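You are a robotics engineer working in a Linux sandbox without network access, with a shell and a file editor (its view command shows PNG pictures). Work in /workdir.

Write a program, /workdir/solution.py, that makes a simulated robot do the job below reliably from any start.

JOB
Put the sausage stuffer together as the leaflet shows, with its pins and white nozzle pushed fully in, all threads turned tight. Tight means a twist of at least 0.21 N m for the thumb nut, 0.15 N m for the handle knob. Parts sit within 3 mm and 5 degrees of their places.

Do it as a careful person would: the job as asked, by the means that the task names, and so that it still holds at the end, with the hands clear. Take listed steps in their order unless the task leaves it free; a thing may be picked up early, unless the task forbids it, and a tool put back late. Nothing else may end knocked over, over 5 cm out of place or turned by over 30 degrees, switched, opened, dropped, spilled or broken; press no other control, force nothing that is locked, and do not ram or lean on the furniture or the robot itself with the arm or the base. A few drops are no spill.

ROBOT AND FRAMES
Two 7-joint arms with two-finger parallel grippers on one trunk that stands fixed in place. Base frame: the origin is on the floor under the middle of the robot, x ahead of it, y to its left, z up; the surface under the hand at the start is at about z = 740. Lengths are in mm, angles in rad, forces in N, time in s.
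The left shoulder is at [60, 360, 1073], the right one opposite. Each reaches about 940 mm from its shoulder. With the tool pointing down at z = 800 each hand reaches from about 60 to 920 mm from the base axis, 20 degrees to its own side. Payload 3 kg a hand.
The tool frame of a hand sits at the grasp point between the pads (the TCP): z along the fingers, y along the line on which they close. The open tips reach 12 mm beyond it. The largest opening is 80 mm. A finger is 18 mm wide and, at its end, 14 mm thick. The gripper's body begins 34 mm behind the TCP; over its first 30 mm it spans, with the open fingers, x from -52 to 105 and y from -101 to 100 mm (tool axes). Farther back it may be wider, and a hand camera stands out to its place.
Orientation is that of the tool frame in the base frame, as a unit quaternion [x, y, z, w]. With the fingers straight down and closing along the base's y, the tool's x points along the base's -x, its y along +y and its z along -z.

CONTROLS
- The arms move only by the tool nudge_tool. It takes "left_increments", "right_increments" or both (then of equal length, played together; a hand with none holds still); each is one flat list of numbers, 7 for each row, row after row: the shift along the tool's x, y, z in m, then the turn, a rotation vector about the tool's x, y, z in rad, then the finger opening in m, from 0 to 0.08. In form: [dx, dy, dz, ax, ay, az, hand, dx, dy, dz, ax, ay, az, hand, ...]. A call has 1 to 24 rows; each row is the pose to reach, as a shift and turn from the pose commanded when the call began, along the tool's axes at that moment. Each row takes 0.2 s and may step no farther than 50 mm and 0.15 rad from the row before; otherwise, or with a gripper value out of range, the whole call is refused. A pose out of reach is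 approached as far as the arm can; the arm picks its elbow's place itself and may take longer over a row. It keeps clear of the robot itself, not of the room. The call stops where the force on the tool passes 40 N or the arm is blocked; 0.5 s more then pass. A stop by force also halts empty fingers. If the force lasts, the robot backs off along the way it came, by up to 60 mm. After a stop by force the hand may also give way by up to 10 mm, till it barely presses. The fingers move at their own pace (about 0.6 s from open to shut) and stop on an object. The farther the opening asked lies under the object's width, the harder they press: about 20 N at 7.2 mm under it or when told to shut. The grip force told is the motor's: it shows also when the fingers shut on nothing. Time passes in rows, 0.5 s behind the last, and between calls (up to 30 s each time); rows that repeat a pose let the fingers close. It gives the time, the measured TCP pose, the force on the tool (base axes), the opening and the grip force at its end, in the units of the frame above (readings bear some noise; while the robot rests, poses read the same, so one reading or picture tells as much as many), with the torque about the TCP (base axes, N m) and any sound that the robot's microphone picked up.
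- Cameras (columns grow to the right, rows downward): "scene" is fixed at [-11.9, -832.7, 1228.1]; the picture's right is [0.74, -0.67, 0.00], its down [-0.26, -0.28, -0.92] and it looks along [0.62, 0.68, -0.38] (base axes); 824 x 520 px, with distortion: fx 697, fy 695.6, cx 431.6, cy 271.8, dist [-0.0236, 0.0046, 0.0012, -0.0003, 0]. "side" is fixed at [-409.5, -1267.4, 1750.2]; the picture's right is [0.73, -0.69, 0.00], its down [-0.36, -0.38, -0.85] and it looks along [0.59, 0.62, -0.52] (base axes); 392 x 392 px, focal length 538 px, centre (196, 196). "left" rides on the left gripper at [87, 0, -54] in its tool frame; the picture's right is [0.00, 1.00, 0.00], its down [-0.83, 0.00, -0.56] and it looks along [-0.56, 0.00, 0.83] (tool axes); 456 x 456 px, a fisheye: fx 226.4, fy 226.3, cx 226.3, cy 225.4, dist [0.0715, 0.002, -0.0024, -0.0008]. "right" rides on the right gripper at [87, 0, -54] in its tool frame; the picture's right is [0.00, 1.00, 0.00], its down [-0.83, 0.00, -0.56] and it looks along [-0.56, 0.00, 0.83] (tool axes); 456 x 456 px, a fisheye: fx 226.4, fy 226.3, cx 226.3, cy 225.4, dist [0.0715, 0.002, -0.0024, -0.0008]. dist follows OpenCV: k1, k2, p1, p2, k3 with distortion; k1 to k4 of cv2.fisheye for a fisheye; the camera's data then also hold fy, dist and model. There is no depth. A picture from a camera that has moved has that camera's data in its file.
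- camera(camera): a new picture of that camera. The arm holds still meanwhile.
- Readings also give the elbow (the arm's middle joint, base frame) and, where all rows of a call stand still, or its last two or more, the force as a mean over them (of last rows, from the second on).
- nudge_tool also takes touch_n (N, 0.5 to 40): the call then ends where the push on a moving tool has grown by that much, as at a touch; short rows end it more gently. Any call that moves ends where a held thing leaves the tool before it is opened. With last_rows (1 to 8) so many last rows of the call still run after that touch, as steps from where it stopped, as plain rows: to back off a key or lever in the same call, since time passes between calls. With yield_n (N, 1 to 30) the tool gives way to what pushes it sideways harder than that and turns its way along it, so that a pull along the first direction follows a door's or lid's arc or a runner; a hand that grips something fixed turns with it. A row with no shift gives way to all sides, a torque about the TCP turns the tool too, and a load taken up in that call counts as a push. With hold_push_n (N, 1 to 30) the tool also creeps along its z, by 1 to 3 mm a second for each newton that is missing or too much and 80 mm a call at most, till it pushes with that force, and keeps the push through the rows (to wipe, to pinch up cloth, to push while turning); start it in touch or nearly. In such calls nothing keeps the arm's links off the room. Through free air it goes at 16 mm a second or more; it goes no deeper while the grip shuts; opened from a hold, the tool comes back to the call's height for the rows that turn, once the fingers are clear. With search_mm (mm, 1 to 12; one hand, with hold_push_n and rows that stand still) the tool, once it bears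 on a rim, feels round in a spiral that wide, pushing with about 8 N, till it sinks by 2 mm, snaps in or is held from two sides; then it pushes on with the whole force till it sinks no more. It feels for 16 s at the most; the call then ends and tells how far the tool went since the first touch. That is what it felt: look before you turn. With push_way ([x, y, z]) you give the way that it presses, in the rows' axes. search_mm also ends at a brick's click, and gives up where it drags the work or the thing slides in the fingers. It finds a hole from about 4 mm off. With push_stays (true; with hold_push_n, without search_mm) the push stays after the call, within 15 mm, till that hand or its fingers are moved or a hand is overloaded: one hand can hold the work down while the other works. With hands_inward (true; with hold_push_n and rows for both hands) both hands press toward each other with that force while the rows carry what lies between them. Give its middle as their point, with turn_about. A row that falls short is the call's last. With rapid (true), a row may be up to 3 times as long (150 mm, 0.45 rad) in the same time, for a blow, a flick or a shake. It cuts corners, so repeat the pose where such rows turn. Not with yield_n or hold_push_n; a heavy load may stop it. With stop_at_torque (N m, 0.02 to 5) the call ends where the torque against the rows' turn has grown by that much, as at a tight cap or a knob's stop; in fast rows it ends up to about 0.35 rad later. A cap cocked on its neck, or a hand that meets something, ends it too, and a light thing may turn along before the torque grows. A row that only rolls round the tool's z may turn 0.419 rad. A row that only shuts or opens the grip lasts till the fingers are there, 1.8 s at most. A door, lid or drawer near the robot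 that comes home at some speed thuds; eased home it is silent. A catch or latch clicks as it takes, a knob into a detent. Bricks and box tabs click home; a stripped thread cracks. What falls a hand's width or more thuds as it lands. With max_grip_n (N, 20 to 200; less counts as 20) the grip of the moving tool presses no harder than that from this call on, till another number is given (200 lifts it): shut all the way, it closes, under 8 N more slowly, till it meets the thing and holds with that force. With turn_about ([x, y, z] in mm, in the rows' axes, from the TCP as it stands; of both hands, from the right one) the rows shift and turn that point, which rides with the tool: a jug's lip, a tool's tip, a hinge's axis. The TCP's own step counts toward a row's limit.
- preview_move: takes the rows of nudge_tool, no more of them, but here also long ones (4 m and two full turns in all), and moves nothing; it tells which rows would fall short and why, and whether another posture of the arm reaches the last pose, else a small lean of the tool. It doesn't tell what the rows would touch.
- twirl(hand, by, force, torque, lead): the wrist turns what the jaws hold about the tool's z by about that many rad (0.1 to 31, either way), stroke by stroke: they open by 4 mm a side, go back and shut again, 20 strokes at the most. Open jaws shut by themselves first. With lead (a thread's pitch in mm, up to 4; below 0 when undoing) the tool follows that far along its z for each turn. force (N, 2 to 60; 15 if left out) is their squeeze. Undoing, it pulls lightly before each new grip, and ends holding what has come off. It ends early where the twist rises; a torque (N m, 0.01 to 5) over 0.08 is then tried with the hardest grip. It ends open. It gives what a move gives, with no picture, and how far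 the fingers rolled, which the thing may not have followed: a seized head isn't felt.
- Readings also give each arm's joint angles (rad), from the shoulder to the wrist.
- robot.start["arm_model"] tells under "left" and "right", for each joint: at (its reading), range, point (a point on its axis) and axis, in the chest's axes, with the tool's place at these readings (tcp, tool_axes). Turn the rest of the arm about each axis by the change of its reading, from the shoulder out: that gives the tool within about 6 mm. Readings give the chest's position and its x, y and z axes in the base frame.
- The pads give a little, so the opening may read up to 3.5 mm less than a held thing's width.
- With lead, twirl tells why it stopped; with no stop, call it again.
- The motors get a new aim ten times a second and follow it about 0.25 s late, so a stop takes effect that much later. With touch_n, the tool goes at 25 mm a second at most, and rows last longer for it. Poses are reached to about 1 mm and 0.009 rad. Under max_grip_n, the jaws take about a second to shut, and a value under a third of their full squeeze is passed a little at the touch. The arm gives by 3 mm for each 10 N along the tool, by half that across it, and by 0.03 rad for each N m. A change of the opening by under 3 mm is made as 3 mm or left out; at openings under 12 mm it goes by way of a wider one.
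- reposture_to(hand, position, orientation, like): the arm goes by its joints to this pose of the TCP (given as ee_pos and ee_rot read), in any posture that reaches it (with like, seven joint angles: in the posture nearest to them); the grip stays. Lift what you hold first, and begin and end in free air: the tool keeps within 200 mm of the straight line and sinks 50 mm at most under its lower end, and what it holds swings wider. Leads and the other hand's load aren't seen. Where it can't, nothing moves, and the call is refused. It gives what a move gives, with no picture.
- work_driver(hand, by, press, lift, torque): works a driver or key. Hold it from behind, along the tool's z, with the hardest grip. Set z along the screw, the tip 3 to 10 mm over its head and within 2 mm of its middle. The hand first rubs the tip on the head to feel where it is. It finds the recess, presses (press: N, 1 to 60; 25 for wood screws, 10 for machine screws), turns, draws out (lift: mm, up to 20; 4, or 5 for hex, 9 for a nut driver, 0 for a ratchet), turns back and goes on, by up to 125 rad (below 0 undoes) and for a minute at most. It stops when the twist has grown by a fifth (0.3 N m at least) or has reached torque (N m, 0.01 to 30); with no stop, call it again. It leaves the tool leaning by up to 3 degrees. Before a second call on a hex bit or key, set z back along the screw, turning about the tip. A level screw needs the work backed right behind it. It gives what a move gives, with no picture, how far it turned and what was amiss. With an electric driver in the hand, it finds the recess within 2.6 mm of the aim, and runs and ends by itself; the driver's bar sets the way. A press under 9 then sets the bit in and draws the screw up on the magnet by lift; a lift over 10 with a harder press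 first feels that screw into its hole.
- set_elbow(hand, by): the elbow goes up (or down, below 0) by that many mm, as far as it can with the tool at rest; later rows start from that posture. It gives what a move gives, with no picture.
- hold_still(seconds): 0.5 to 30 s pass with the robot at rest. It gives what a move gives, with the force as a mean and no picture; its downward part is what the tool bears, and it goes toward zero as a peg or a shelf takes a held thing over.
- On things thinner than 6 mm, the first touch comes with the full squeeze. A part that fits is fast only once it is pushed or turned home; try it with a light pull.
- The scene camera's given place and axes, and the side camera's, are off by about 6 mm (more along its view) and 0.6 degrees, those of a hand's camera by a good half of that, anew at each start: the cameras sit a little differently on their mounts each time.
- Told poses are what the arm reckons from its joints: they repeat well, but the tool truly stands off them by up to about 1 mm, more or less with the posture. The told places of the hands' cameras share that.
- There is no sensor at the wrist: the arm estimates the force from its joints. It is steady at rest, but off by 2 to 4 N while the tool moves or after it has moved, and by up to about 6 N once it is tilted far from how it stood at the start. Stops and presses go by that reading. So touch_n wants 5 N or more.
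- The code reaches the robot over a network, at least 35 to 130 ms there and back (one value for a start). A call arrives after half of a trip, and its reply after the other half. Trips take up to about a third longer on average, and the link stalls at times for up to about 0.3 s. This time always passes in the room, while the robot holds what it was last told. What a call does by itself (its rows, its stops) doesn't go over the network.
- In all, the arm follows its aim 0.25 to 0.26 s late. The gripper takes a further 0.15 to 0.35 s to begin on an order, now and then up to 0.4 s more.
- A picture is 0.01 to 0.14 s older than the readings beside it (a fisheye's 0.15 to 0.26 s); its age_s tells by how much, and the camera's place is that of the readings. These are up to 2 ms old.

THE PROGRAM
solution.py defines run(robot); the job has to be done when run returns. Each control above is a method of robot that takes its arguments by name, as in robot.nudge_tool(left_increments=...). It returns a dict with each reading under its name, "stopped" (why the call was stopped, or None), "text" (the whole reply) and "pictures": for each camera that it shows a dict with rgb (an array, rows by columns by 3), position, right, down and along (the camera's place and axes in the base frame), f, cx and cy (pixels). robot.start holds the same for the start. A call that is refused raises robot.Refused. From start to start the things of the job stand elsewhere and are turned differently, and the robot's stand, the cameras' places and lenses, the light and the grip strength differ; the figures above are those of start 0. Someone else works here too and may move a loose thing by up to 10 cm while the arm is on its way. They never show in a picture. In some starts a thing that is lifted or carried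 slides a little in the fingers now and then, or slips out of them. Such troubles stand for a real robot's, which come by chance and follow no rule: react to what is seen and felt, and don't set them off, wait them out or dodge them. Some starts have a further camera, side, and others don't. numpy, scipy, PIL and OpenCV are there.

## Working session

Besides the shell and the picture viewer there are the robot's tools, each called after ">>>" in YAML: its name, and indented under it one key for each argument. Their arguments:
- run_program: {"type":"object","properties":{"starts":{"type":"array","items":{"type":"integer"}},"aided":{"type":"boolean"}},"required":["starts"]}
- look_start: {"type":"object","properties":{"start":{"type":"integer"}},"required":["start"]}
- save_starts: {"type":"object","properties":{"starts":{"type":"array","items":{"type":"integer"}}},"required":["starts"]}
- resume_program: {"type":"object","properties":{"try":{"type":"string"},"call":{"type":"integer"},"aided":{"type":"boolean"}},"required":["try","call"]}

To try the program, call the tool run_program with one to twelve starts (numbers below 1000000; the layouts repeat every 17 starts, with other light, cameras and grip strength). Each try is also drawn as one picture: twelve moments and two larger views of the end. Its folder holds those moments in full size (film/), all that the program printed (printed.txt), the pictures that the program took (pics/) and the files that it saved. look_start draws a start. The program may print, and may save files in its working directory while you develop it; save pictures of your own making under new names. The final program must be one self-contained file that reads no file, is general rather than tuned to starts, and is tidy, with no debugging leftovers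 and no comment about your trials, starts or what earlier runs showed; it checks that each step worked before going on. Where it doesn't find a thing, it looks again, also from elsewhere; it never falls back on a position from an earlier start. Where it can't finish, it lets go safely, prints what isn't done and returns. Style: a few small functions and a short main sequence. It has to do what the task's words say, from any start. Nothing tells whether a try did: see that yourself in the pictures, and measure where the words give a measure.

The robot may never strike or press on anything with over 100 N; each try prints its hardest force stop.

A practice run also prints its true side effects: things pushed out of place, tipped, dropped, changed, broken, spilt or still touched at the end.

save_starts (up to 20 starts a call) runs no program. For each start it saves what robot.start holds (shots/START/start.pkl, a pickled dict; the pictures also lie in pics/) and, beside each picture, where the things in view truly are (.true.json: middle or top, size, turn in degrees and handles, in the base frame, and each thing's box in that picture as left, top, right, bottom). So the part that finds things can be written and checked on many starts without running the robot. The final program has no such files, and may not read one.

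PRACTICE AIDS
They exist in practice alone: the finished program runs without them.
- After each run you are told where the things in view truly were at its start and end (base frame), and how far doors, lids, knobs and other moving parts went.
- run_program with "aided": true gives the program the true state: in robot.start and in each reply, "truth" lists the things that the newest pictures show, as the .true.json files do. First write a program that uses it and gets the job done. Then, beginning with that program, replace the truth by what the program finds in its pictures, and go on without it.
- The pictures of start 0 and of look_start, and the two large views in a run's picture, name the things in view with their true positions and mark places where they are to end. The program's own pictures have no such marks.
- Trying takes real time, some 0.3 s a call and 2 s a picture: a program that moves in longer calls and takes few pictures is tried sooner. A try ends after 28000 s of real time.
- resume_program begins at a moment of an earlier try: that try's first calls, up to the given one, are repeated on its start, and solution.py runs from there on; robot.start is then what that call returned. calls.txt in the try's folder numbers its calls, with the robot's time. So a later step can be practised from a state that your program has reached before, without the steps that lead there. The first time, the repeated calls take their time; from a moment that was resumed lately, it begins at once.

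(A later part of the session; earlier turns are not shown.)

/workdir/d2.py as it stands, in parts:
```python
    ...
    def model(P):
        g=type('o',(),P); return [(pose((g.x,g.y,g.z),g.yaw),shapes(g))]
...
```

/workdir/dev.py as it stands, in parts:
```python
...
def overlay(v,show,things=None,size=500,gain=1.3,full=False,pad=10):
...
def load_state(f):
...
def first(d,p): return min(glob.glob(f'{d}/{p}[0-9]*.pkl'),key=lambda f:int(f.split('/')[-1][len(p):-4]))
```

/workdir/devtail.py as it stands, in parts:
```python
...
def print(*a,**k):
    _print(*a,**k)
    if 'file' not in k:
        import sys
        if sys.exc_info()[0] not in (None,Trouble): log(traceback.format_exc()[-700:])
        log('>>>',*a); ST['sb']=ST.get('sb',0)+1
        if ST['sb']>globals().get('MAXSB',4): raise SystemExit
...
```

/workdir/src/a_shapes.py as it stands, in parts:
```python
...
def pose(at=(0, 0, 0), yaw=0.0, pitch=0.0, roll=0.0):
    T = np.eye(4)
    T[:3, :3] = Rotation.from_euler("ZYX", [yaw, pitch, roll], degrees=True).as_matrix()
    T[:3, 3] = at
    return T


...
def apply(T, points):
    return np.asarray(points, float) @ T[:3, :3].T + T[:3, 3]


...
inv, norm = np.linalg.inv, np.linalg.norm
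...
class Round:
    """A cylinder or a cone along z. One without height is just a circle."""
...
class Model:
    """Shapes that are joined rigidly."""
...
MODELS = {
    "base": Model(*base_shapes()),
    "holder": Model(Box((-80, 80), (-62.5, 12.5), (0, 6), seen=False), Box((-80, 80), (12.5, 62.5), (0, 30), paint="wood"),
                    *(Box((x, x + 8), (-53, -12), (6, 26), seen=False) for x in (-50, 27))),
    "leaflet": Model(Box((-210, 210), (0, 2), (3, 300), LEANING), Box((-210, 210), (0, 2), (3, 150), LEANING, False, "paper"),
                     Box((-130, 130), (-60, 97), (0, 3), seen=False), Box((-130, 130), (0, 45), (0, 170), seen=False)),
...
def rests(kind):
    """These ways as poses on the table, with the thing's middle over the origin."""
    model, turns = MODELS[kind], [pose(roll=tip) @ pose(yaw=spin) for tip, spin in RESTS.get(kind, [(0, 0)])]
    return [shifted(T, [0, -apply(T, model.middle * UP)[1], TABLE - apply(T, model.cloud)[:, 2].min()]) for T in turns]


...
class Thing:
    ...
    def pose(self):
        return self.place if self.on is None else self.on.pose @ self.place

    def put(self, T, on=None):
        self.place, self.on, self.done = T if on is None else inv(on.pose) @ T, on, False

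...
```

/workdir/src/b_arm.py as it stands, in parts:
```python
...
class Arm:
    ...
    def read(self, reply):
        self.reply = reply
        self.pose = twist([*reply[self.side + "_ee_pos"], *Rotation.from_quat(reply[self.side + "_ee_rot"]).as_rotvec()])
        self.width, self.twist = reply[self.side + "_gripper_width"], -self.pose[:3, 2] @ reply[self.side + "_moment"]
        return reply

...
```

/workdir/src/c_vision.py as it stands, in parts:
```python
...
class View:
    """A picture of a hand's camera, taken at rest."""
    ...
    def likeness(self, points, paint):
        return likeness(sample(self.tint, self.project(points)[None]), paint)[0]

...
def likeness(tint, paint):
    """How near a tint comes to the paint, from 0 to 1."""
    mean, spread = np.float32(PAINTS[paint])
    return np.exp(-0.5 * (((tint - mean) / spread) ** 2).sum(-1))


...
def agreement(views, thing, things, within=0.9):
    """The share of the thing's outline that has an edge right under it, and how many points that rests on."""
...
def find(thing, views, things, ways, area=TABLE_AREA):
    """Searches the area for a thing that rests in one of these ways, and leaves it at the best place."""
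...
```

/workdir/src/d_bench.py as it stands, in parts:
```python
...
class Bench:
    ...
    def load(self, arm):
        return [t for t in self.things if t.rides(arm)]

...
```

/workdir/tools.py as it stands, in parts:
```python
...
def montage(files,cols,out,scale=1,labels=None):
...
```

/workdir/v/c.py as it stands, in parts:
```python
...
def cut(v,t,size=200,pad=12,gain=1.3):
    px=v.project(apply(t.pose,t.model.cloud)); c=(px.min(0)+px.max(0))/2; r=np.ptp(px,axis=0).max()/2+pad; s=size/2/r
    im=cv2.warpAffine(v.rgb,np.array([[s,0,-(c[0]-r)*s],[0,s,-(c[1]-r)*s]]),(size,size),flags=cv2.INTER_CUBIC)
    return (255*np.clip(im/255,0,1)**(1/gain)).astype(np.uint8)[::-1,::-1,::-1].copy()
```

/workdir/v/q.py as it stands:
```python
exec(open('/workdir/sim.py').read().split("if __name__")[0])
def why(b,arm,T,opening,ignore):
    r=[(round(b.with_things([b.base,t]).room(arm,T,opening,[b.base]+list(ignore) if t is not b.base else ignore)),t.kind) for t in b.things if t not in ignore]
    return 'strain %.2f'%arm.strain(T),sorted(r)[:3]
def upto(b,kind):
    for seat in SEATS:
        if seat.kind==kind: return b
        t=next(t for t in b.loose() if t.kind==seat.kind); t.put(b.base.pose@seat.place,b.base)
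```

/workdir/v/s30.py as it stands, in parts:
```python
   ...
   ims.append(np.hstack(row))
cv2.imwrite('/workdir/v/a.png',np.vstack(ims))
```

>>> run_program:
  starts: [1,2,3,4,6,7,10,13]
  aided: true

```text
start 1: the program ran to its end; ended at 568 s after 323 calls; force stops 0; side effects: none; picture: runs/060_start1/film.png
truly, at the start (base frame, mm): stuffer base middle [672.0, -140.0, 768.0], turned -88.0 degrees; column middle [717.0, 186.0, 834.0], turned -62.0 degrees; lock pin middle [783.0, -255.0, 748.0], turned -177.0 degrees; column middle [742.0, 137.0, 834.0], turned -62.0 degrees; lock pin middle [520.0, -208.0, 748.0], turned -161.0 degrees; stuffer barrel middle [785.0, -389.0, 797.0], turned 152.0 degrees; wide nozzle middle [677.0, 112.0, 770.0], turned -44.0 degrees; plunger middle [774.0, -552.0, 850.0], turned -82.0 degrees; barrel cover middle [625.0, -469.0, 754.0], turned -129.0 degrees; cross bar middle [580.0, 130.0, 746.0], turned -90.0 degrees; plunger handle middle [511.0, 185.0, 748.0], turned -112.0 degrees; narrow nozzle middle [767.0, 90.0, 827.0], turned -62.0 degrees; thumb nut middle [469.0, 60.0, 751.0], turned 55.0 degrees; thumb nut middle [550.0, -277.0, 751.0], turned 175.0 degrees; handle knob middle [483.0, -311.0, 752.0], turned 136.0 degrees; parts holder middle [707.0, 125.0, 767.0], turned -62.0 degrees
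truly, at the end (base frame, mm): stuffer base middle [671.0, -140.0, 768.0], turned -88.0 degrees; column middle [717.0, 186.0, 834.0], turned -62.0 degrees; lock pin middle [783.0, -255.0, 748.0], turned -177.0 degrees; column middle [742.0, 138.0, 834.0], turned -60.0 degrees; lock pin middle [574.0, -221.0, 748.0], turned -160.0 degrees; stuffer barrel middle [717.0, -162.0, 826.0], turned 143.0 degrees; wide nozzle middle [677.0, 112.0, 770.0], turned -43.0 degrees; plunger middle [673.0, -134.0, 872.0], turned -94.0 degrees; barrel cover middle [617.0, -394.0, 754.0], turned -154.0 degrees; cross bar middle [580.0, 130.0, 746.0], turned -90.0 degrees; plunger handle middle [532.0, -58.0, 748.0], turned -157.0 degrees; narrow nozzle middle [767.0, 91.0, 827.0], turned -62.0 degrees; thumb nut middle [657.0, 1.0, 751.0], turned -77.0 degrees; thumb nut middle [579.0, -275.0, 755.0], turned 70.0 degrees; handle knob middle [489.0, -231.0, 753.0], turned -103.0 degrees

start 2: the program ran to its end; ended at 552 s after 338 calls; force stops 0; side effects: none; picture: runs/060_start2/film.png
truly, at the start (base frame, mm): stuffer base middle [626.0, -168.0, 768.0], turned 125.0 degrees; column middle [715.0, 171.0, 834.0], turned -126.0 degrees; lock pin middle [436.0, -143.0, 748.0], turned 122.0 degrees; column middle [683.0, 126.0, 834.0], turned -126.0 degrees; lock pin middle [444.0, -287.0, 748.0], turned -96.0 degrees; stuffer barrel middle [468.0, -535.0, 797.0], turned 155.0 degrees; wide nozzle middle [631.0, 173.0, 770.0], turned -108.0 degrees; plunger middle [645.0, -419.0, 850.0], turned -77.0 degrees; barrel cover middle [430.0, -363.0, 754.0], turned -90.0 degrees; cross bar middle [454.0, 139.0, 746.0], turned -76.0 degrees; plunger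 handle middle [374.0, 102.0, 748.0], turned -99.0 degrees; narrow nozzle middle [652.0, 83.0, 827.0], turned -126.0 degrees; thumb nut middle [394.0, -16.0, 751.0], turned 4.0 degrees; thumb nut middle [376.0, -245.0, 751.0], turned 106.0 degrees; handle knob middle [631.0, -605.0, 752.0], turned 139.0 degrees; leaflet middle [892.0, -233.0, 873.0], turned -92.0 degrees
truly, at the end (base frame, mm): stuffer base middle [626.0, -168.0, 768.0], turned 125.0 degrees; column middle [523.0, -21.0, 747.0], turned 131.0 degrees; lock pin middle [436.0, -143.0, 748.0], turned 122.0 degrees; column middle [671.0, -13.0, 757.0], turned 127.0 degrees; lock pin middle [444.0, -287.0, 748.0], turned -96.0 degrees; stuffer barrel middle [411.0, -585.0, 797.0], turned 152.0 degrees; wide nozzle middle [631.0, 173.0, 770.0], turned -107.0 degrees; plunger middle [643.0, -383.0, 850.0], turned -77.0 degrees; barrel cover middle [531.0, -302.0, 754.0], turned -77.0 degrees; cross bar middle [494.0, 69.0, 754.0], turned -85.0 degrees; plunger handle middle [447.0, 23.0, 748.0], turned -67.0 degrees; narrow nozzle middle [651.0, 83.0, 828.0], turned -118.0 degrees; thumb nut middle [342.0, -8.0, 751.0], turned 158.0 degrees; thumb nut middle [430.0, -233.0, 755.0], turned 39.0 degrees; handle knob middle [613.0, -583.0, 753.0], turned -78.0 degrees; leaflet middle [892.0, -233.0, 873.0], turned -92.0 degrees

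start 3: the program ran to its end; ended at 531 s after 305 calls; force stops 0; side effects: stuff plunger was dropped, not set down; stuff bar was dropped, not set down; stuff column was dropped, not set down; picture: runs/060_start3/film.png
truly, at the start (base frame, mm): stuffer base middle [679.0, -23.0, 768.0], turned -175.0 degrees; column middle [767.0, 331.0, 834.0], turned -86.0 degrees; lock pin middle [660.0, 144.0, 748.0], turned -111.0 degrees; column middle [770.0, 277.0, 834.0], turned -86.0 degrees; lock pin middle [508.0, -87.0, 748.0], turned -176.0 degrees; stuffer barrel middle [734.0, -260.0, 797.0], turned 140.0 degrees; wide nozzle middle [700.0, 279.0, 770.0], turned -68.0 degrees; plunger middle [633.0, -487.0, 850.0], turned -130.0 degrees; barrel cover middle [569.0, -200.0, 754.0], turned 64.0 degrees; cross bar middle [560.0, 303.0, 746.0], turned 105.0 degrees; plunger handle middle [462.0, 80.0, 748.0], turned -110.0 degrees; narrow nozzle middle [774.0, 224.0, 827.0], turned -86.0 degrees; thumb nut middle [418.0, -334.0, 751.0], turned -104.0 degrees; thumb nut middle [505.0, -312.0, 751.0], turned 120.0 degrees; handle knob middle [473.0, -255.0, 752.0], turned -11.0 degrees; parts holder middle [733.0, 279.0, 767.0], turned -86.0 degrees
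truly, at the end (base frame, mm): stuffer base middle [679.0, -23.0, 768.0], turned -175.0 degrees; column middle [767.0, 331.0, 834.0], turned -86.0 degrees; lock pin middle [662.0, 144.0, 748.0], turned -111.0 degrees; column middle [771.0, 276.0, 834.0], turned -86.0 degrees; lock pin middle [508.0, -87.0, 748.0], turned -176.0 degrees; stuffer barrel middle [743.0, -250.0, 797.0], turned 72.0 degrees; wide nozzle middle [701.0, 280.0, 770.0], turned -66.0 degrees; plunger middle [769.0, -289.0, 784.0], turned -69.0 degrees; barrel cover middle [618.0, -112.0, 774.0], turned 8.0 degrees; cross bar middle [611.0, 160.0, 746.0], turned 93.0 degrees; plunger handle middle [668.0, -26.0, 772.0], turned -113.0 degrees; narrow nozzle middle [731.0, -134.0, 752.0], turned 126.0 degrees; thumb nut middle [418.0, -334.0, 751.0], turned -104.0 degrees; thumb nut middle [528.0, -237.0, 753.0], turned 126.0 degrees; handle knob middle [641.0, -163.0, 753.0], turned 54.0 degrees; leaflet middle [928.0, -48.0, 873.0], turned -90.0 degrees

start 4: the program ran to its end; ended at 559 s after 332 calls; force stops 0; side effects: none; picture: runs/060_start4/film.png
truly, at the start (base frame, mm): stuffer base middle [552.0, -14.0, 768.0], turned -171.0 degrees; column middle [686.0, 276.0, 834.0], turned -102.0 degrees; lock pin middle [431.0, 132.0, 748.0], turned -62.0 degrees; column middle [675.0, 222.0, 834.0], turned -102.0 degrees; lock pin middle [580.0, 116.0, 748.0], turned 85.0 degrees; stuffer barrel middle [575.0, -247.0, 797.0], turned 8.0 degrees; wide nozzle middle [608.0, 244.0, 770.0], turned -83.0 degrees; plunger middle [667.0, -421.0, 850.0], turned -65.0 degrees; barrel cover middle [430.0, -297.0, 754.0], turned 171.0 degrees; cross bar middle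 [521.0, 269.0, 746.0], turned 87.0 degrees; plunger handle middle [430.0, 225.0, 748.0], turned 43.0 degrees; narrow nozzle middle [664.0, 170.0, 827.0], turned -102.0 degrees; thumb nut middle [419.0, -196.0, 751.0], turned -114.0 degrees; thumb nut middle [359.0, -189.0, 751.0], turned -90.0 degrees; handle knob middle [579.0, -421.0, 752.0], turned 156.0 degrees; leaflet middle [857.0, -119.0, 873.0], turned -98.0 degrees
truly, at the end (base frame, mm): stuffer base middle [552.0, -14.0, 768.0], turned -171.0 degrees; column middle [686.0, 276.0, 834.0], turned -102.0 degrees; lock pin middle [431.0, 132.0, 748.0], turned -62.0 degrees; column middle [498.0, 6.0, 844.0], turned -101.0 degrees; lock pin middle [578.0, 117.0, 748.0], turned 85.0 degrees; stuffer barrel middle [572.0, -201.0, 797.0], turned -7.0 degrees; wide nozzle middle [608.0, 244.0, 770.0], turned -83.0 degrees; plunger middle [706.0, -225.0, 762.0], turned -41.0 degrees; barrel cover middle [427.0, -287.0, 754.0], turned 171.0 degrees; cross bar middle [521.0, 269.0, 746.0], turned 87.0 degrees; plunger handle middle [549.0, -11.0, 772.0], turned 43.0 degrees; narrow nozzle middle [615.0, 85.0, 762.0], turned -6.0 degrees; thumb nut middle [435.0, -211.0, 755.0], turned -135.0 degrees; thumb nut middle [513.0, -126.0, 753.0], turned 166.0 degrees; handle knob middle [528.0, -336.0, 753.0], turned -81.0 degrees; leaflet middle [858.0, -119.0, 873.0], turned -98.0 degrees

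start 6: the program ran to its end; ended at 618 s after 358 calls; force stops 0; side effects: stuff column was dropped, not set down; stuff column was dropped, not set down; stuff bar was dropped, not set down; picture: runs/060_start6/film.png
truly, at the start (base frame, mm): stuffer base middle [709.0, -75.0, 768.0], turned -86.0 degrees; column middle [828.0, 233.0, 834.0], turned -93.0 degrees; lock pin middle [565.0, -221.0, 748.0], turned 70.0 degrees; column middle [825.0, 178.0, 834.0], turned -93.0 degrees; lock pin middle [853.0, -191.0, 748.0], turned -97.0 degrees; stuffer barrel middle [819.0, -367.0, 797.0], turned -77.0 degrees; wide nozzle middle [756.0, 189.0, 770.0], turned -75.0 degrees; plunger middle [508.0, -426.0, 850.0], turned 13.0 degrees; barrel cover middle [684.0, -336.0, 754.0], turned 177.0 degrees; cross bar middle [635.0, 224.0, 746.0], turned -83.0 degrees; plunger handle middle [540.0, 177.0, 748.0], turned -33.0 degrees; narrow nozzle middle [823.0, 125.0, 827.0], turned -93.0 degrees; thumb nut middle [545.0, -31.0, 751.0], turned -103.0 degrees; thumb nut middle [654.0, -243.0, 751.0], turned -101.0 degrees; handle knob middle [849.0, -457.0, 752.0], turned -121.0 degrees; parts holder middle [788.0, 185.0, 767.0], turned -93.0 degrees
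truly, at the end (base frame, mm): stuffer base middle [709.0, -75.0, 768.0], turned -86.0 degrees; column middle [716.0, 28.0, 884.0], turned -95.0 degrees; lock pin middle [565.0, -221.0, 748.0], turned 71.0 degrees; column middle [744.0, -151.0, 768.0], turned 2.0 degrees; lock pin middle [853.0, -191.0, 748.0], turned -97.0 degrees; stuffer barrel middle [675.0, -50.0, 811.0], turned -130.0 degrees; wide nozzle middle [756.0, 189.0, 770.0], turned -75.0 degrees; plunger middle [506.0, -424.0, 850.0], turned 13.0 degrees; barrel cover middle [688.0, -315.0, 754.0], turned 177.0 degrees; cross bar middle [649.0, 98.0, 757.0], turned -83.0 degrees; plunger handle middle [532.0, 163.0, 748.0], turned -42.0 degrees; narrow nozzle middle [600.0, -143.0, 752.0], turned -162.0 degrees; thumb nut middle [544.0, -32.0, 751.0], turned -102.0 degrees; thumb nut middle [718.0, -165.0, 807.0], turned -104.0 degrees; handle knob middle [849.0, -457.0, 752.0], turned -121.0 degrees; parts holder middle [788.0, 185.0, 767.0], turned -93.0 degrees

start 7: the program ran to its end; ended at 577 s after 335 calls; force stops 0; side effects: none; picture: runs/060_start7/film.png
truly, at the start (base frame, mm): stuffer base middle [740.0, -74.0, 768.0], turned 106.0 degrees; column middle [785.0, 253.0, 834.0], turned -102.0 degrees; lock pin middle [578.0, -41.0, 748.0], turned -101.0 degrees; column middle [773.0, 199.0, 834.0], turned -102.0 degrees; lock pin middle [478.0, 44.0, 748.0], turned -176.0 degrees; stuffer barrel middle [624.0, -341.0, 797.0], turned -18.0 degrees; wide nozzle middle [706.0, 221.0, 770.0], turned -83.0 degrees; plunger middle [800.0, -375.0, 850.0], turned 97.0 degrees; barrel cover middle [589.0, -487.0, 754.0], turned -77.0 degrees; cross bar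 middle [578.0, 241.0, 746.0], turned 87.0 degrees; plunger handle middle [486.0, 279.0, 748.0], turned 10.0 degrees; narrow nozzle middle [762.0, 148.0, 827.0], turned -102.0 degrees; thumb nut middle [814.0, -249.0, 751.0], turned 81.0 degrees; thumb nut middle [600.0, -229.0, 751.0], turned 104.0 degrees; handle knob middle [489.0, -159.0, 752.0], turned -158.0 degrees; parts holder middle [738.0, 212.0, 767.0], turned -102.0 degrees
truly, at the end (base frame, mm): stuffer base middle [740.0, -74.0, 768.0], turned 106.0 degrees; column middle [784.0, 253.0, 834.0], turned -101.0 degrees; lock pin middle [561.0, -170.0, 748.0], turned -98.0 degrees; column middle [773.0, 199.0, 834.0], turned -102.0 degrees; lock pin middle [584.0, 26.0, 748.0], turned -175.0 degrees; stuffer barrel middle [623.0, -358.0, 797.0], turned -55.0 degrees; wide nozzle middle [707.0, 222.0, 770.0], turned -87.0 degrees; plunger middle [840.0, -150.0, 771.0], turned 44.0 degrees; barrel cover middle [585.0, -484.0, 754.0], turned -77.0 degrees; cross bar middle [578.0, 241.0, 746.0], turned 87.0 degrees; plunger handle middle [516.0, 185.0, 748.0], turned 80.0 degrees; narrow nozzle middle [729.0, 85.0, 798.0], turned -103.0 degrees; thumb nut middle [823.0, -226.0, 755.0], turned 94.0 degrees; thumb nut middle [600.0, -229.0, 751.0], turned 104.0 degrees; handle knob middle [530.0, -137.0, 752.0], turned -157.0 degrees; parts holder middle [738.0, 212.0, 767.0], turned -102.0 degrees

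start 10: the program ran to its end; ended at 613 s after 348 calls; force stops 0; side effects: stuff bar was dropped, not set down; stuff plunger was dropped, not set down; stuff column was dropped, not set down; stuff column was dropped, not set down; picture: runs/060_start10/film.png
truly, at the start (base frame, mm): stuffer base middle [664.0, -31.0, 768.0], turned 56.0 degrees; column middle [752.0, 317.0, 834.0], turned -78.0 degrees; lock pin middle [480.0, 135.0, 748.0], turned 10.0 degrees; column middle [763.0, 264.0, 834.0], turned -78.0 degrees; lock pin middle [438.0, 60.0, 748.0], turned -94.0 degrees; stuffer barrel middle [726.0, -277.0, 797.0], turned 79.0 degrees; wide nozzle middle [693.0, 256.0, 770.0], turned -59.0 degrees; plunger middle [549.0, -415.0, 850.0], turned -116.0 degrees; barrel cover middle [540.0, -262.0, 754.0], turned 8.0 degrees; cross bar middle [583.0, 253.0, 746.0], turned -90.0 degrees; plunger handle middle [503.0, 306.0, 748.0], turned -90.0 degrees; narrow nozzle middle [774.0, 212.0, 827.0], turned -78.0 degrees; thumb nut middle [486.0, -146.0, 751.0], turned 0.0 degrees; thumb nut middle [418.0, -152.0, 751.0], turned 62.0 degrees; handle knob middle [829.0, -360.0, 752.0], turned -170.0 degrees; parts holder middle [726.0, 261.0, 767.0], turned -78.0 degrees
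truly, at the end (base frame, mm): stuffer base middle [664.0, -31.0, 768.0], turned 56.0 degrees; column middle [639.0, -8.0, 844.0], turned -83.0 degrees; lock pin middle [755.0, 12.0, 764.0], turned 9.0 degrees; column middle [646.0, 194.0, 759.0], turned 177.0 degrees; lock pin middle [439.0, 59.0, 748.0], turned -91.0 degrees; stuffer barrel middle [856.0, -232.0, 777.0], turned 87.0 degrees; wide nozzle middle [693.0, 256.0, 770.0], turned -59.0 degrees; plunger middle [497.0, -362.0, 762.0], turned 123.0 degrees; barrel cover middle [441.0, -320.0, 754.0], turned 25.0 degrees; cross bar middle [603.0, 140.0, 746.0], turned -93.0 degrees; plunger handle middle [667.0, -30.0, 772.0], turned -92.0 degrees; narrow nozzle middle [734.0, 220.0, 760.0], turned 7.0 degrees; thumb nut middle [493.0, -79.0, 751.0], turned -1.0 degrees; thumb nut middle [418.0, -152.0, 751.0], turned 62.0 degrees; handle knob middle [666.0, -37.0, 792.0], turned -169.0 degrees; leaflet middle [969.0, 11.0, 873.0], turned -74.0 degrees

start 13: the program ran to its end; ended at 533 s after 308 calls; force stops 0; side effects: stuff column was dropped, not set down; stuff bar was dropped, not set down; stuff column was dropped, not set down; picture: runs/060_start13/film.png
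truly, at the start (base frame, mm): stuffer base middle [683.0, -142.0, 768.0], turned -89.0 degrees; column middle [759.0, 180.0, 834.0], turned -113.0 degrees; lock pin middle [473.0, -99.0, 748.0], turned 133.0 degrees; column middle [737.0, 129.0, 834.0], turned -113.0 degrees; lock pin middle [493.0, -303.0, 748.0], turned -171.0 degrees; stuffer barrel middle [698.0, -351.0, 797.0], turned -79.0 degrees; wide nozzle middle [675.0, 164.0, 770.0], turned -95.0 degrees; plunger middle [612.0, -477.0, 850.0], turned 9.0 degrees; barrel cover middle [452.0, -422.0, 754.0], turned -145.0 degrees; cross bar middle [569.0, 112.0, 746.0], turned 93.0 degrees; plunger handle middle [462.0, 134.0, 748.0], turned 144.0 degrees; narrow nozzle middle [716.0, 81.0, 827.0], turned -113.0 degrees; thumb nut middle [546.0, -203.0, 751.0], turned -73.0 degrees; thumb nut middle [620.0, -560.0, 751.0], turned 135.0 degrees; handle knob middle [873.0, -363.0, 752.0], turned -78.0 degrees; parts holder middle [704.0, 149.0, 767.0], turned -113.0 degrees
truly, at the end (base frame, mm): stuffer base middle [683.0, -142.0, 768.0], turned -89.0 degrees; column middle [727.0, 96.0, 858.0], turned -115.0 degrees; lock pin middle [500.0, -118.0, 748.0], turned 135.0 degrees; column middle [681.0, 78.0, 759.0], turned 67.0 degrees; lock pin middle [492.0, -300.0, 748.0], turned -171.0 degrees; stuffer barrel middle [774.0, -410.0, 797.0], turned -79.0 degrees; wide nozzle middle [675.0, 166.0, 770.0], turned -23.0 degrees; plunger middle [612.0, -477.0, 850.0], turned 9.0 degrees; barrel cover middle [452.0, -421.0, 754.0], turned -147.0 degrees; cross bar middle [690.0, -147.0, 802.0], turned 93.0 degrees; plunger handle middle [461.0, 133.0, 748.0], turned 144.0 degrees; narrow nozzle middle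 [706.0, 35.0, 798.0], turned -113.0 degrees; thumb nut middle [570.0, -210.0, 755.0], turned -95.0 degrees; thumb nut middle [620.0, -560.0, 751.0], turned 135.0 degrees; handle knob middle [873.0, -363.0, 752.0], turned -78.0 degrees; leaflet middle [921.0, -74.0, 873.0], turned -91.0 degrees
```

```bash
cd /workdir; grep -h "DROP\|SKIP\|TROUBLE" runs/060_start*/log.txt | cut -d' ' -f2- | sed 's/  */ /g; s/\.0//g; s/\[ /[/g; s/ at \[[^]]*\]//; s/ gap//g; s/DROP //' | sort | awk '{printf "%s%s",$0,(NR%2?" | ":"\n")}'
```

```text
SKIP bar | SKIP bar
SKIP column | SKIP column
SKIP column | SKIP cover
SKIP knob | SKIP knob
SKIP nut | SKIP nut
SKIP nut | SKIP pin
SKIP pin | SKIP pin
SKIP pin | SKIP pin
SKIP pin | SKIP pin
SKIP pin | SKIP white nozzle
SKIP white nozzle | SKIP white nozzle
SKIP white nozzle | SKIP white nozzle
SKIP white nozzle | SKIP white nozzle
SKIP white nozzle | SKIP yellow nozzle
TROUBLE bar the handle is no longer where it was | TROUBLE barrel the barrel is no longer where it was
TROUBLE barrel the barrel is no longer where it was | TROUBLE cover the right arm stopped: stopped in row 15 (right hand): the held thing left the tool; the commanded pose is now the measured one
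TROUBLE cover the right arm stopped: stopped in row 4 (right hand): the held thing left the tool; the commanded pose is now the measured one | TROUBLE nut the nut is no longer where it was
TROUBLE nut the nut is no longer where it was | TROUBLE plunger the barrel is no longer where it was
bar from 145 ('-> [-21 41] z [0 28] tilt 5', 'base 145 holder 85') | bar from 187 ('-> [-11 32] z [0 12] tilt 0', 'base 115 holder 74')
bar from 194 ('-> [-15 20] z [0 12] tilt 0', 'base 72 holder 82') | bar from 197 ('-> [-6 27] z [0 34] tilt 6', 'base 53 holder 74')
bar from 311 ('-> [3 -4] z [56 68] tilt 0', 'base 38 holder 204') | barrel from 108 ('-> [-24 29] z [-14 156] tilt 64', 'base 34 holder 176')
barrel from 148 ('-> [35 -35] z [16 156] tilt 18', 'base 59 holder 204') | barrel from 169 ('-> [131 46] z [-26 100] tilt 90', 'base 199 holder 429')
barrel from 58 ('-> [-15 -51] z [0 115] tilt 0', 'base 168 holder 502') | barrel from 58 ('-> [16 -22] z [0 115] tilt 0', 'base 160 holder 448')
barrel from 69 ('-> [0 -19] z [0 115] tilt 0', 'base 115 holder 355') | column from 125 ('-> [18 20] z [16 192] tilt 0', 'base 56 holder 199')
column from 128 ('-> [41 1] z [12 44] tilt 84', 'base 12 holder 258') | column from 152 ('-> [1 1] z [6 182] tilt 0', 'base 170 holder 64')
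column from 153 ('-> [9 17] z [56 232] tilt 0', 'base 88 holder 158') | column from 175 ('-> [-84 115] z [0 42] tilt 83', 'base 78 holder 49')
column from 175 ('-> [10 121] z [0 38] tilt 84', 'base 96 holder 5') | column from 175 ('-> [14 33] z [30 206] tilt 0', 'base 150 holder 88')
column from 175 ('-> [29 -56] z [0 34] tilt 83', 'base 52 holder 66') | column from 193 ('-> [-1 -0] z [6 182] tilt 0', 'base 203 holder 64')
column from 215 ('-> [1 -1] z [6 182] tilt 0', 'base 283 holder 64') | column from 216 ('-> [-78 24] z [0 14] tilt 90', 'base 55 holder 138')
column from 216 ('-> [8 31] z [16 192] tilt 0', 'base 80 holder 206') | column from 65 ('-> [7 38] z [6 182] tilt 0', 'base 214 holder 64')
cover from 129 ('-> [-3 5] z [0 28] tilt 0', 'base 293 holder 632') | cover from 189 ('-> [42 -1] z [0 28] tilt 0', 'base 81 holder 376')
cover from 311 ('-> [35 -32] z [-9 76] tilt 38', 'base 20 holder 313') | cover from 66 ('-> [0 -14] z [0 28] tilt 0', 'base 112 holder 424')
cover from 96 ('-> [-16 -8] z [0 28] tilt 0', 'base 180 holder 475') | handle from 141 ('-> [-42 21] z [0 16] tilt 180', 'base 199 holder 148')
handle from 159 ('-> [-31 34] z [0 16] tilt 0', 'base 135 holder 150') | handle from 163 ('-> [-7 -13] z [0 16] tilt 0', 'base 153 holder 191')
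handle from 311 ('-> [-11 2] z [24 40] tilt 0', 'base 8 holder 222') | handle from 311 ('-> [4 -1] z [24 40] tilt 0', 'base 8 holder 201')
handle from 312 ('-> [-120 63] z [0 16] tilt 180', 'base 63 holder 177') | handle from 312 ('-> [-3 8] z [24 40] tilt 0', 'base 8 holder 179')
handle from 76 ('-> [-22 27] z [0 16] tilt 0', 'base 211 holder 157') | knob from 136 ('-> [-27 -16] z [0 24] tilt 0', 'base 145 holder 311')
knob from 168 ('-> [-38 -96] z [-5 31] tilt 90', 'base 240 holder 500') | knob from 175 ('-> [-17 21] z [-5 31] tilt 90', 'base 271 holder 635')
knob from 225 ('-> [-123 -33] z [-5 31] tilt 90', 'base 111 holder 324') | knob from 260 ('-> [3 -90] z [-5 31] tilt 90', 'base 61 holder 359')
knob from 311 ('-> [6 -7] z [40 64] tilt 0', 'base 28 holder 212') | nut from 125 ('-> [-14 -41] z [-6 36] tilt 90', 'base 124 holder 364')
nut from 125 ('-> [29 2] z [-6 36] tilt 90', 'base 23 holder 318') | nut from 130 ('-> [17 -17] z [-6 36] tilt 90', 'base 104 holder 399')
nut from 135 ('-> [-11 -35] z [-10 37] tilt 53', 'base 133 holder 456') | nut from 148 ('-> [-41 7] z [-6 36] tilt 90', 'base 39 holder 303')
nut from 221 ('-> [24 31] z [0 22] tilt 0', 'base 17 holder 39') | nut from 250 ('-> [55 -83] z [-10 37] tilt 51', 'base 30 holder 297')
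nut from 264 ('-> [1 -1] z [52 82] tilt 10', 'base 11 holder 279') | nut from 78 ('-> [-22 -6] z [0 22] tilt 0', 'base 88 holder 226')
nut from 79 ('-> [-77 18] z [0 22] tilt 180', 'base 182 holder 255') | nut from 93 ('-> [98 39] z [-10 37] tilt 51', 'base 58 holder 333')
pin from 129 ('-> [-0 -0] z [0 16] tilt 0', 'base 79 holder 364') | pin from 129 ('-> [-141 -76] z [0 16] tilt 180', 'base 124 holder 334')
pin from 187 ('-> [-1 0] z [0 16] tilt 0', 'base 163 holder 266') | pin from 49 ('-> [-13 -27] z [0 16] tilt 0', 'base 122 holder 417')
pin from 57 ('-> [-49 -12] z [0 16] tilt 0', 'base 51 holder 142') | pin from 68 ('-> [-26 22] z [0 16] tilt 0', 'base 108 holder 247')
pin from 83 ('-> [-29 4] z [0 16] tilt 0', 'base 25 holder 270') | pin from 93 ('-> [1 1] z [16 32] tilt 0', 'base 8 holder 170')
plunger from 129 ('-> [-2 4] z [0 220] tilt 0', 'base 274 holder 583') | plunger from 149 ('-> [125 83] z [-6 94] tilt 87', 'base 200 holder 489')
plunger from 156 ('-> [-128 -212] z [-51 96] tilt 100', 'base 241 holder 562') | plunger from 202 ('-> [104 -73] z [-49 111] tilt 104', 'base 15 holder 278')
plunger from 203 ('-> [-1 -1] z [13 247] tilt 9', 'base 103 holder 206') | plunger from 208 ('-> [143 -166] z [-45 90] tilt 100', 'base 158 holder 369')
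plunger from 93 ('-> [3 -35] z [0 220] tilt 0', 'base 117 holder 441') | yellow nozzle from 101 ('-> [18 32] z [0 115] tilt 0', 'base 53 holder 55')
yellow nozzle from 105 ('-> [22 29] z [0 115] tilt 0', 'base 61 holder 66') | yellow nozzle from 112 ('-> [34 88] z [-5 62] tilt 108', 'base 11 holder 158')
yellow nozzle from 117 ('-> [-59 -63] z [-10 57] tilt 75', 'base 10 holder 274') | yellow nozzle from 84 ('-> [14 29] z [30 145] tilt 0', 'base 134 holder 58')
yellow nozzle from 87 ('-> [-15 -35] z [-11 55] tilt 78', 'base 15 holder 71') | yellow nozzle from 94 ('-> [13 45] z [0 115] tilt 0', 'base 67 holder 37')
```

```bash
cd /workdir; export OMP_NUM_THREADS=1; cat > v/dd.py <<'E'
exec(open('/workdir/v/c.py').read())
def mkview(b,d):
    a=b.arms[d['side']=='left']; a.pose,a.width=d['tool'],d['opening']; v=View(a,d['pic']); v.truth=d['truth']; return v
def load_drops(k,run='060'):
    d=f'/workdir/runs/{run}_start{k}'; b=load_state(first(d,'z')); D=pickle.load(open(d+'/drops.pkl','rb'))
    V=[mkview(b,x) for x in D['tour']]; C={i:[mkview(b,x) for x in L] for i,L in D['close'].items()}; out=[]
    for i,at,u in D['drops']:
        if not u: continue
        U=[w for w in D['truth'] if w['name']==u['name']]
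        out.append((i,min(U,key=lambda w:norm(np.array(w['centre'])-u['centre'])),C.get(i,[])))
    return b,V,out
KS=[1,2,3,4,6,7,10,13]
E
cat > v/d1.py <<'E'
exec(open('/workdir/v/dd.py').read())
ims=[];lab=[]
for k in KS:
    b,V,L=load_drops(k)
    for i,u,C in L:
        t=b.things[i]
        if t.kind in('nut','knob') and len(C)==2:
            t.put(pose(np.array(u['centre'])-t.model.middle))
            for v in C: ims.append(cut(v,t,150,8)); lab.append('%d %s %d'%(k,t.kind,u['tilt']))
montage(ims,8,'/workdir/v/a.png',1,lab)
E
python v/d1.py; grep -h -B3 "barrel is no longer" runs/060_start*/log.txt | cut -c1-170
```

```text
82   locate barrel [-1.1 -0.1  0.0  0.2] agr 0.67/398 col 0.51 true-est [ 1.0 -0.0 -0.0] yaw -79.0 tilt 0
85   locate barrel [ 0.2  0.3  0.0 -0.6] agr 0.30/616 col 0.03 true-est [ 77.0 -59.0  -0.0] yaw -79.0 tilt 0
85   take None width 30.0
85 TROUBLE barrel the barrel is no longer where it was
--
158 SKIP knob
161   locate plunger [-0.5  0.2  0.0  0.0] agr 0.70/313 col 0.79 true-est [0.0 1.0 0.0] yaw 9.0 tilt 0
161   take None width 37.6
161 TROUBLE plunger the barrel is no longer where it was
--
118   locate barrel [ 1.0  0.4  0.0 -0.1] agr 0.68/398 col 0.49 true-est [ 1.0  0.0 -0.0] yaw 155.0 tilt 0
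121   locate barrel [-0.9 -0.3  0.0  0.3] agr 0.26/595 col 0.00 true-est [-57.0 -49.0  -0.0] yaw 152.0 tilt 0
121   take None width 29.8
121 TROUBLE barrel the barrel is no longer where it was
```

View /workdir/v/a.png

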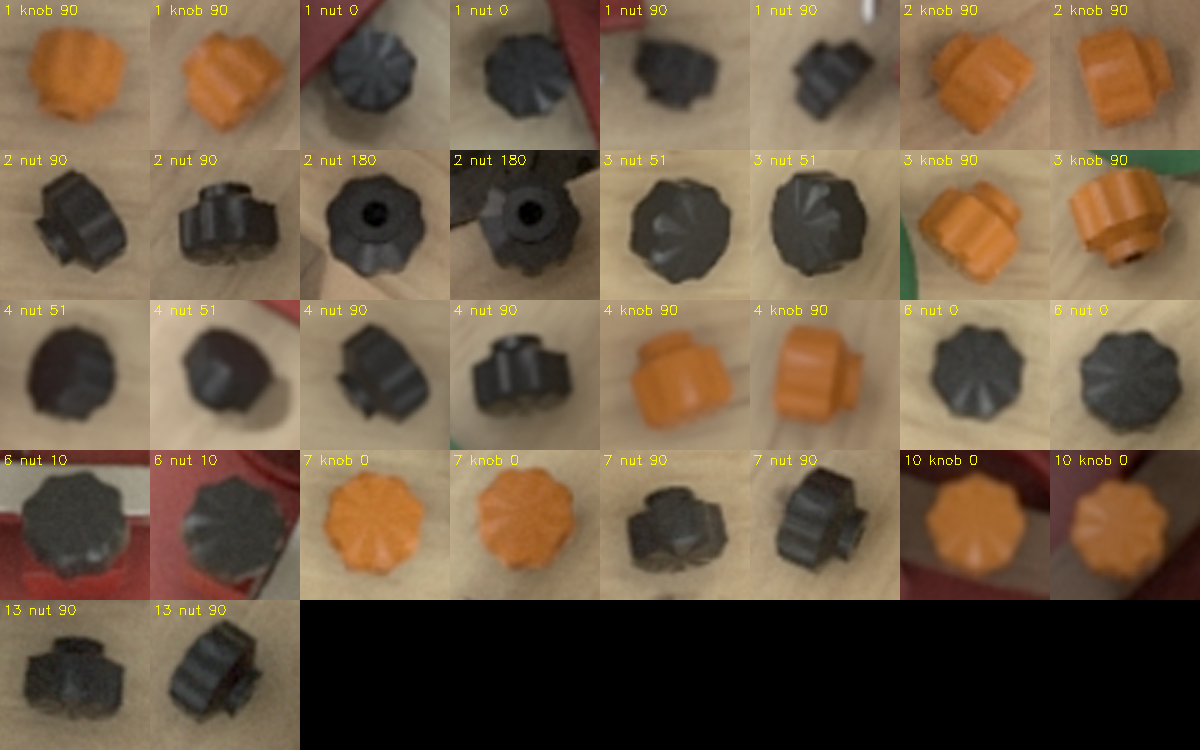

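```bash
cd /workdir; export OMP_NUM_THREADS=1; cat > v/d1.py <<'E'
exec(open('/workdir/v/dd.py').read())
ims=[];lab=[]
for k in KS:
    b,V,L=load_drops(k)
    for i,u,C in L:
        t=b.things[i]
        if t.kind not in('nut','knob','pin','handle') and len(C)==2 and u['tilt']>4:
            t.model=Model(Round(t.model.radius*.6,(-10,10))); t.put(pose(np.array(u['centre'])))
            for v in C[:1]: ims.append(cut(v,t,215,20)); lab.append('%d %s %d'%(k,t.kind,u['tilt']))
montage(ims,6,'/workdir/v/a.png',1,lab)
E
python v/d1.py
```

```text
(no output)
```

View /workdir/v/a.png

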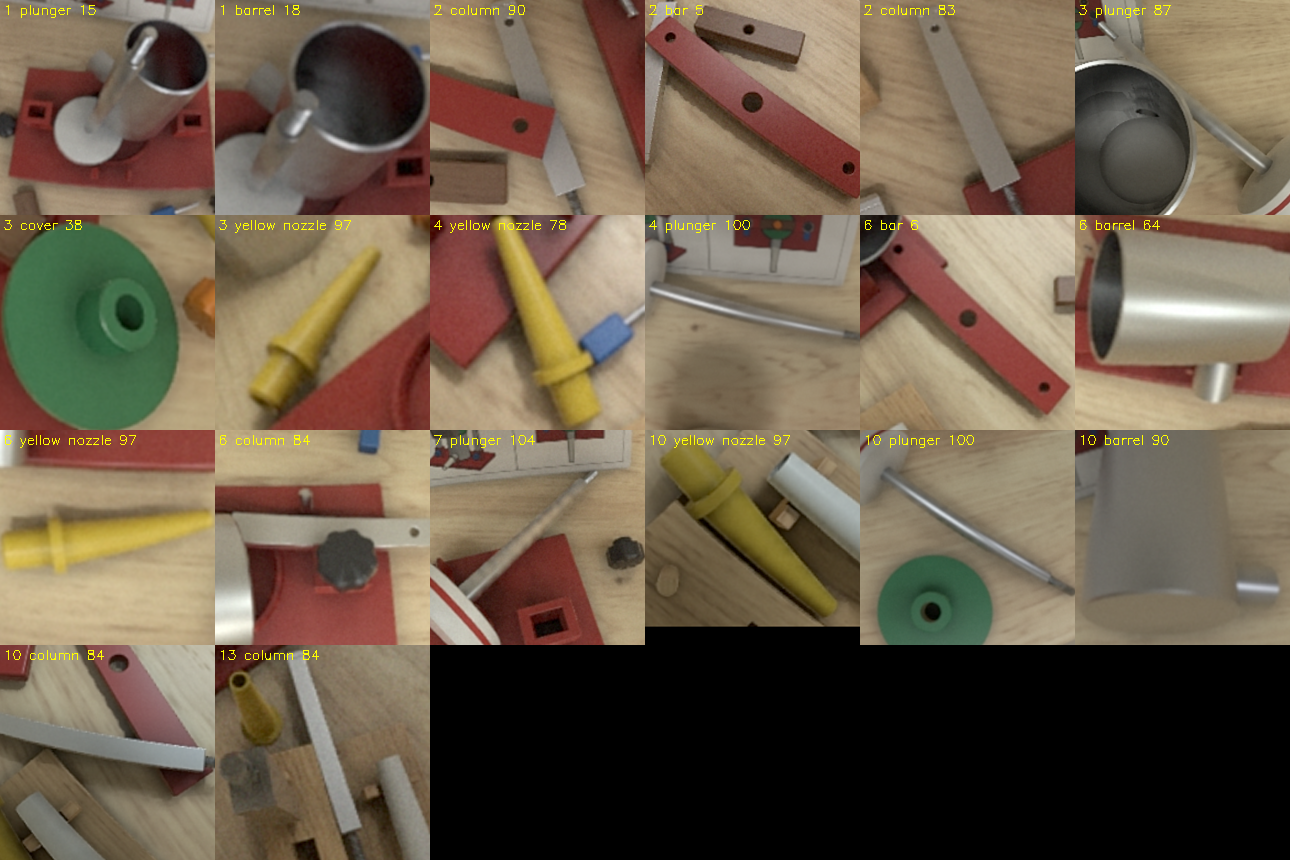

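```bash
cd /workdir; export OMP_NUM_THREADS=1; cat > v/d2.py <<'E'
exec(open('/workdir/v/dd.py').read())
MODELS['nut']=Model(Round(8,(0,5)),Round((8,15.4),(5,8),seen=False),Round(15.4,(8,20.5),paint='black'))
MODELS['knob']=Model(Round(8,(0,5)),Round((8,13.6),(5,9),seen=False),Round(13.6,(9,22.5),paint='orange'))
ims=[]
for k in (2,3,4,13):
    b,V,L=load_drops(k)
    for i,u,C in L:
        t=b.things[i]
        if t.kind in('nut','knob') and len(C)==2 and u['tilt']==90:
            c=np.array(u['centre'][:2]); find(t,C,[t],rests(t.kind)[1:2],np.array([c-60,c+60]))
            print(k,t.kind,apply(t.pose,t.model.middle)-u['centre'],agreement(C,t,[t]),u['size'])
            ims+=[overlay(v,[t],size=320,gain=1.8,pad=6) for v in C]
montage(ims,4,'/workdir/v/a.png')
E
python v/d2.py
```

```text
2 knob [ 5.39 -3.65  0.6 ] (np.float64(0.45637411969451813), 225) [28.0, 28.0, 24.0]
2 nut [ 5.34 -5.68  0.01] (np.float64(0.39309765496256416), 235) [32.0, 32.0, 22.0]
3 knob [-0.72  0.28  0.6 ] (np.float64(0.49085920912903763), 225) [28.0, 28.0, 24.0]
4 nut [-2.67  0.15  0.01] (np.float64(0.3440993293487426), 232) [32.0, 32.0, 22.0]
4 knob [-0.31 -0.49  0.6 ] (np.float64(0.40420936969317306), 230) [28.0, 28.0, 24.0]
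13 nut [ 0.08 -0.83  0.01] (np.float64(0.39653804871794307), 226) [32.0, 32.0, 22.0]
```

View /workdir/v/a.png

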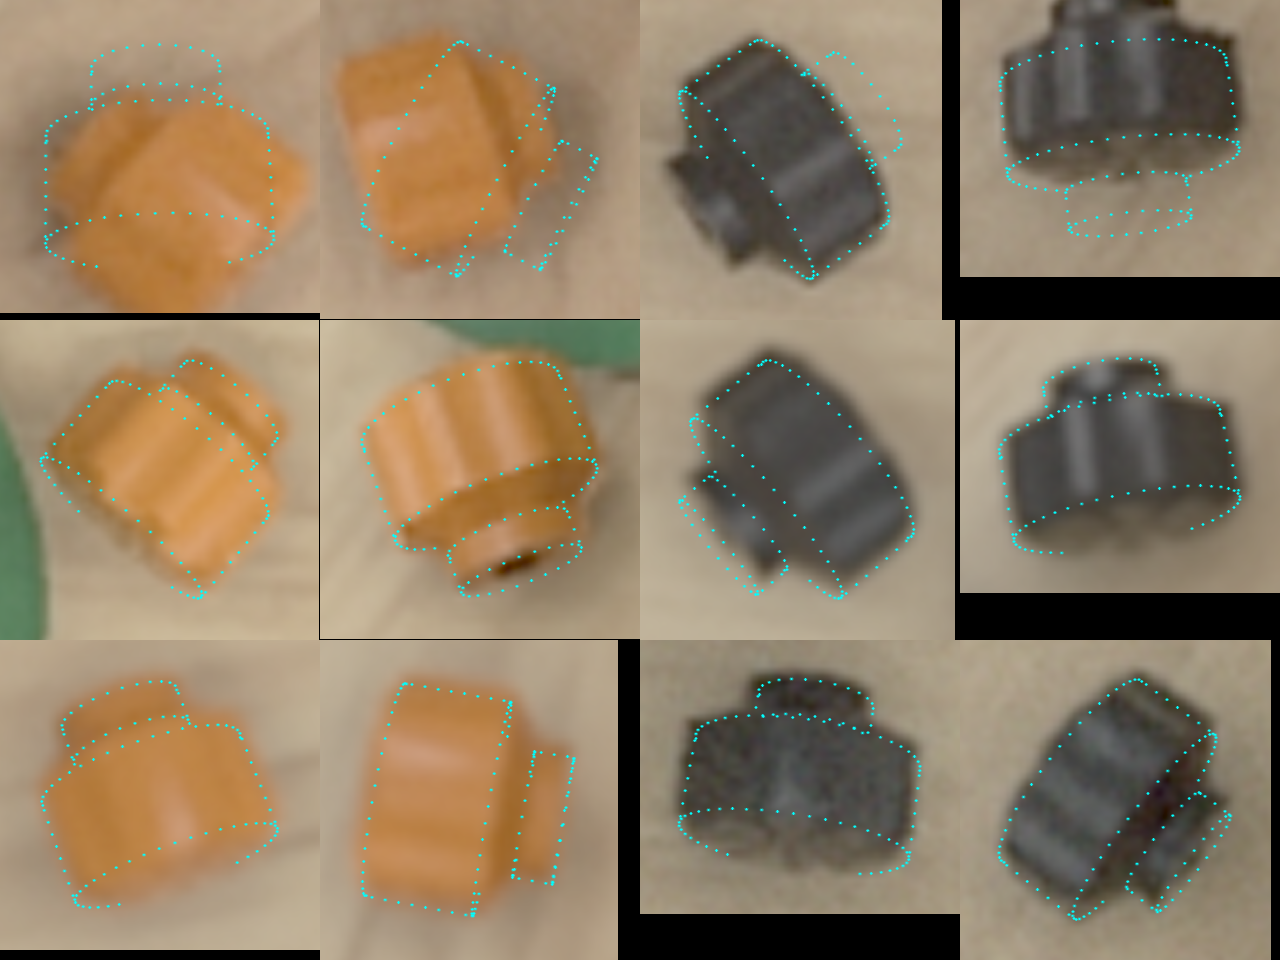

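```bash
cd /workdir; export OMP_NUM_THREADS=1; cat > v/d3.py <<'E'
exec(open('/workdir/v/dd.py').read())
ims=[];lab=[]
for k,kind in ((2,'column'),(10,'barrel'),(6,'barrel'),(10,'plunger'),(13,'column'),(4,'nut'),(2,'handle'),(6,'nut')):
    b,V,L=load_drops(k)
    i,u,C=[x for x in L if b.things[x[0]].kind==kind and x[2] and (x[1]['tilt']>4 or kind=='handle')][-1]
    v=C[1]; t=b.things[i]
    l=np.max([likeness(v.tint,p) for p in set(t.model.paints)|({'steel'} if kind=='plunger' else set())],0)
    ims+=[v.rgb[...,::-1].astype(np.uint8),np.dstack([(255*l**.5).astype(np.uint8)]*3)]
montage(ims,4,'/workdir/v/a.png',.68)
E
python v/d3.py
```

```text
(no output)
```

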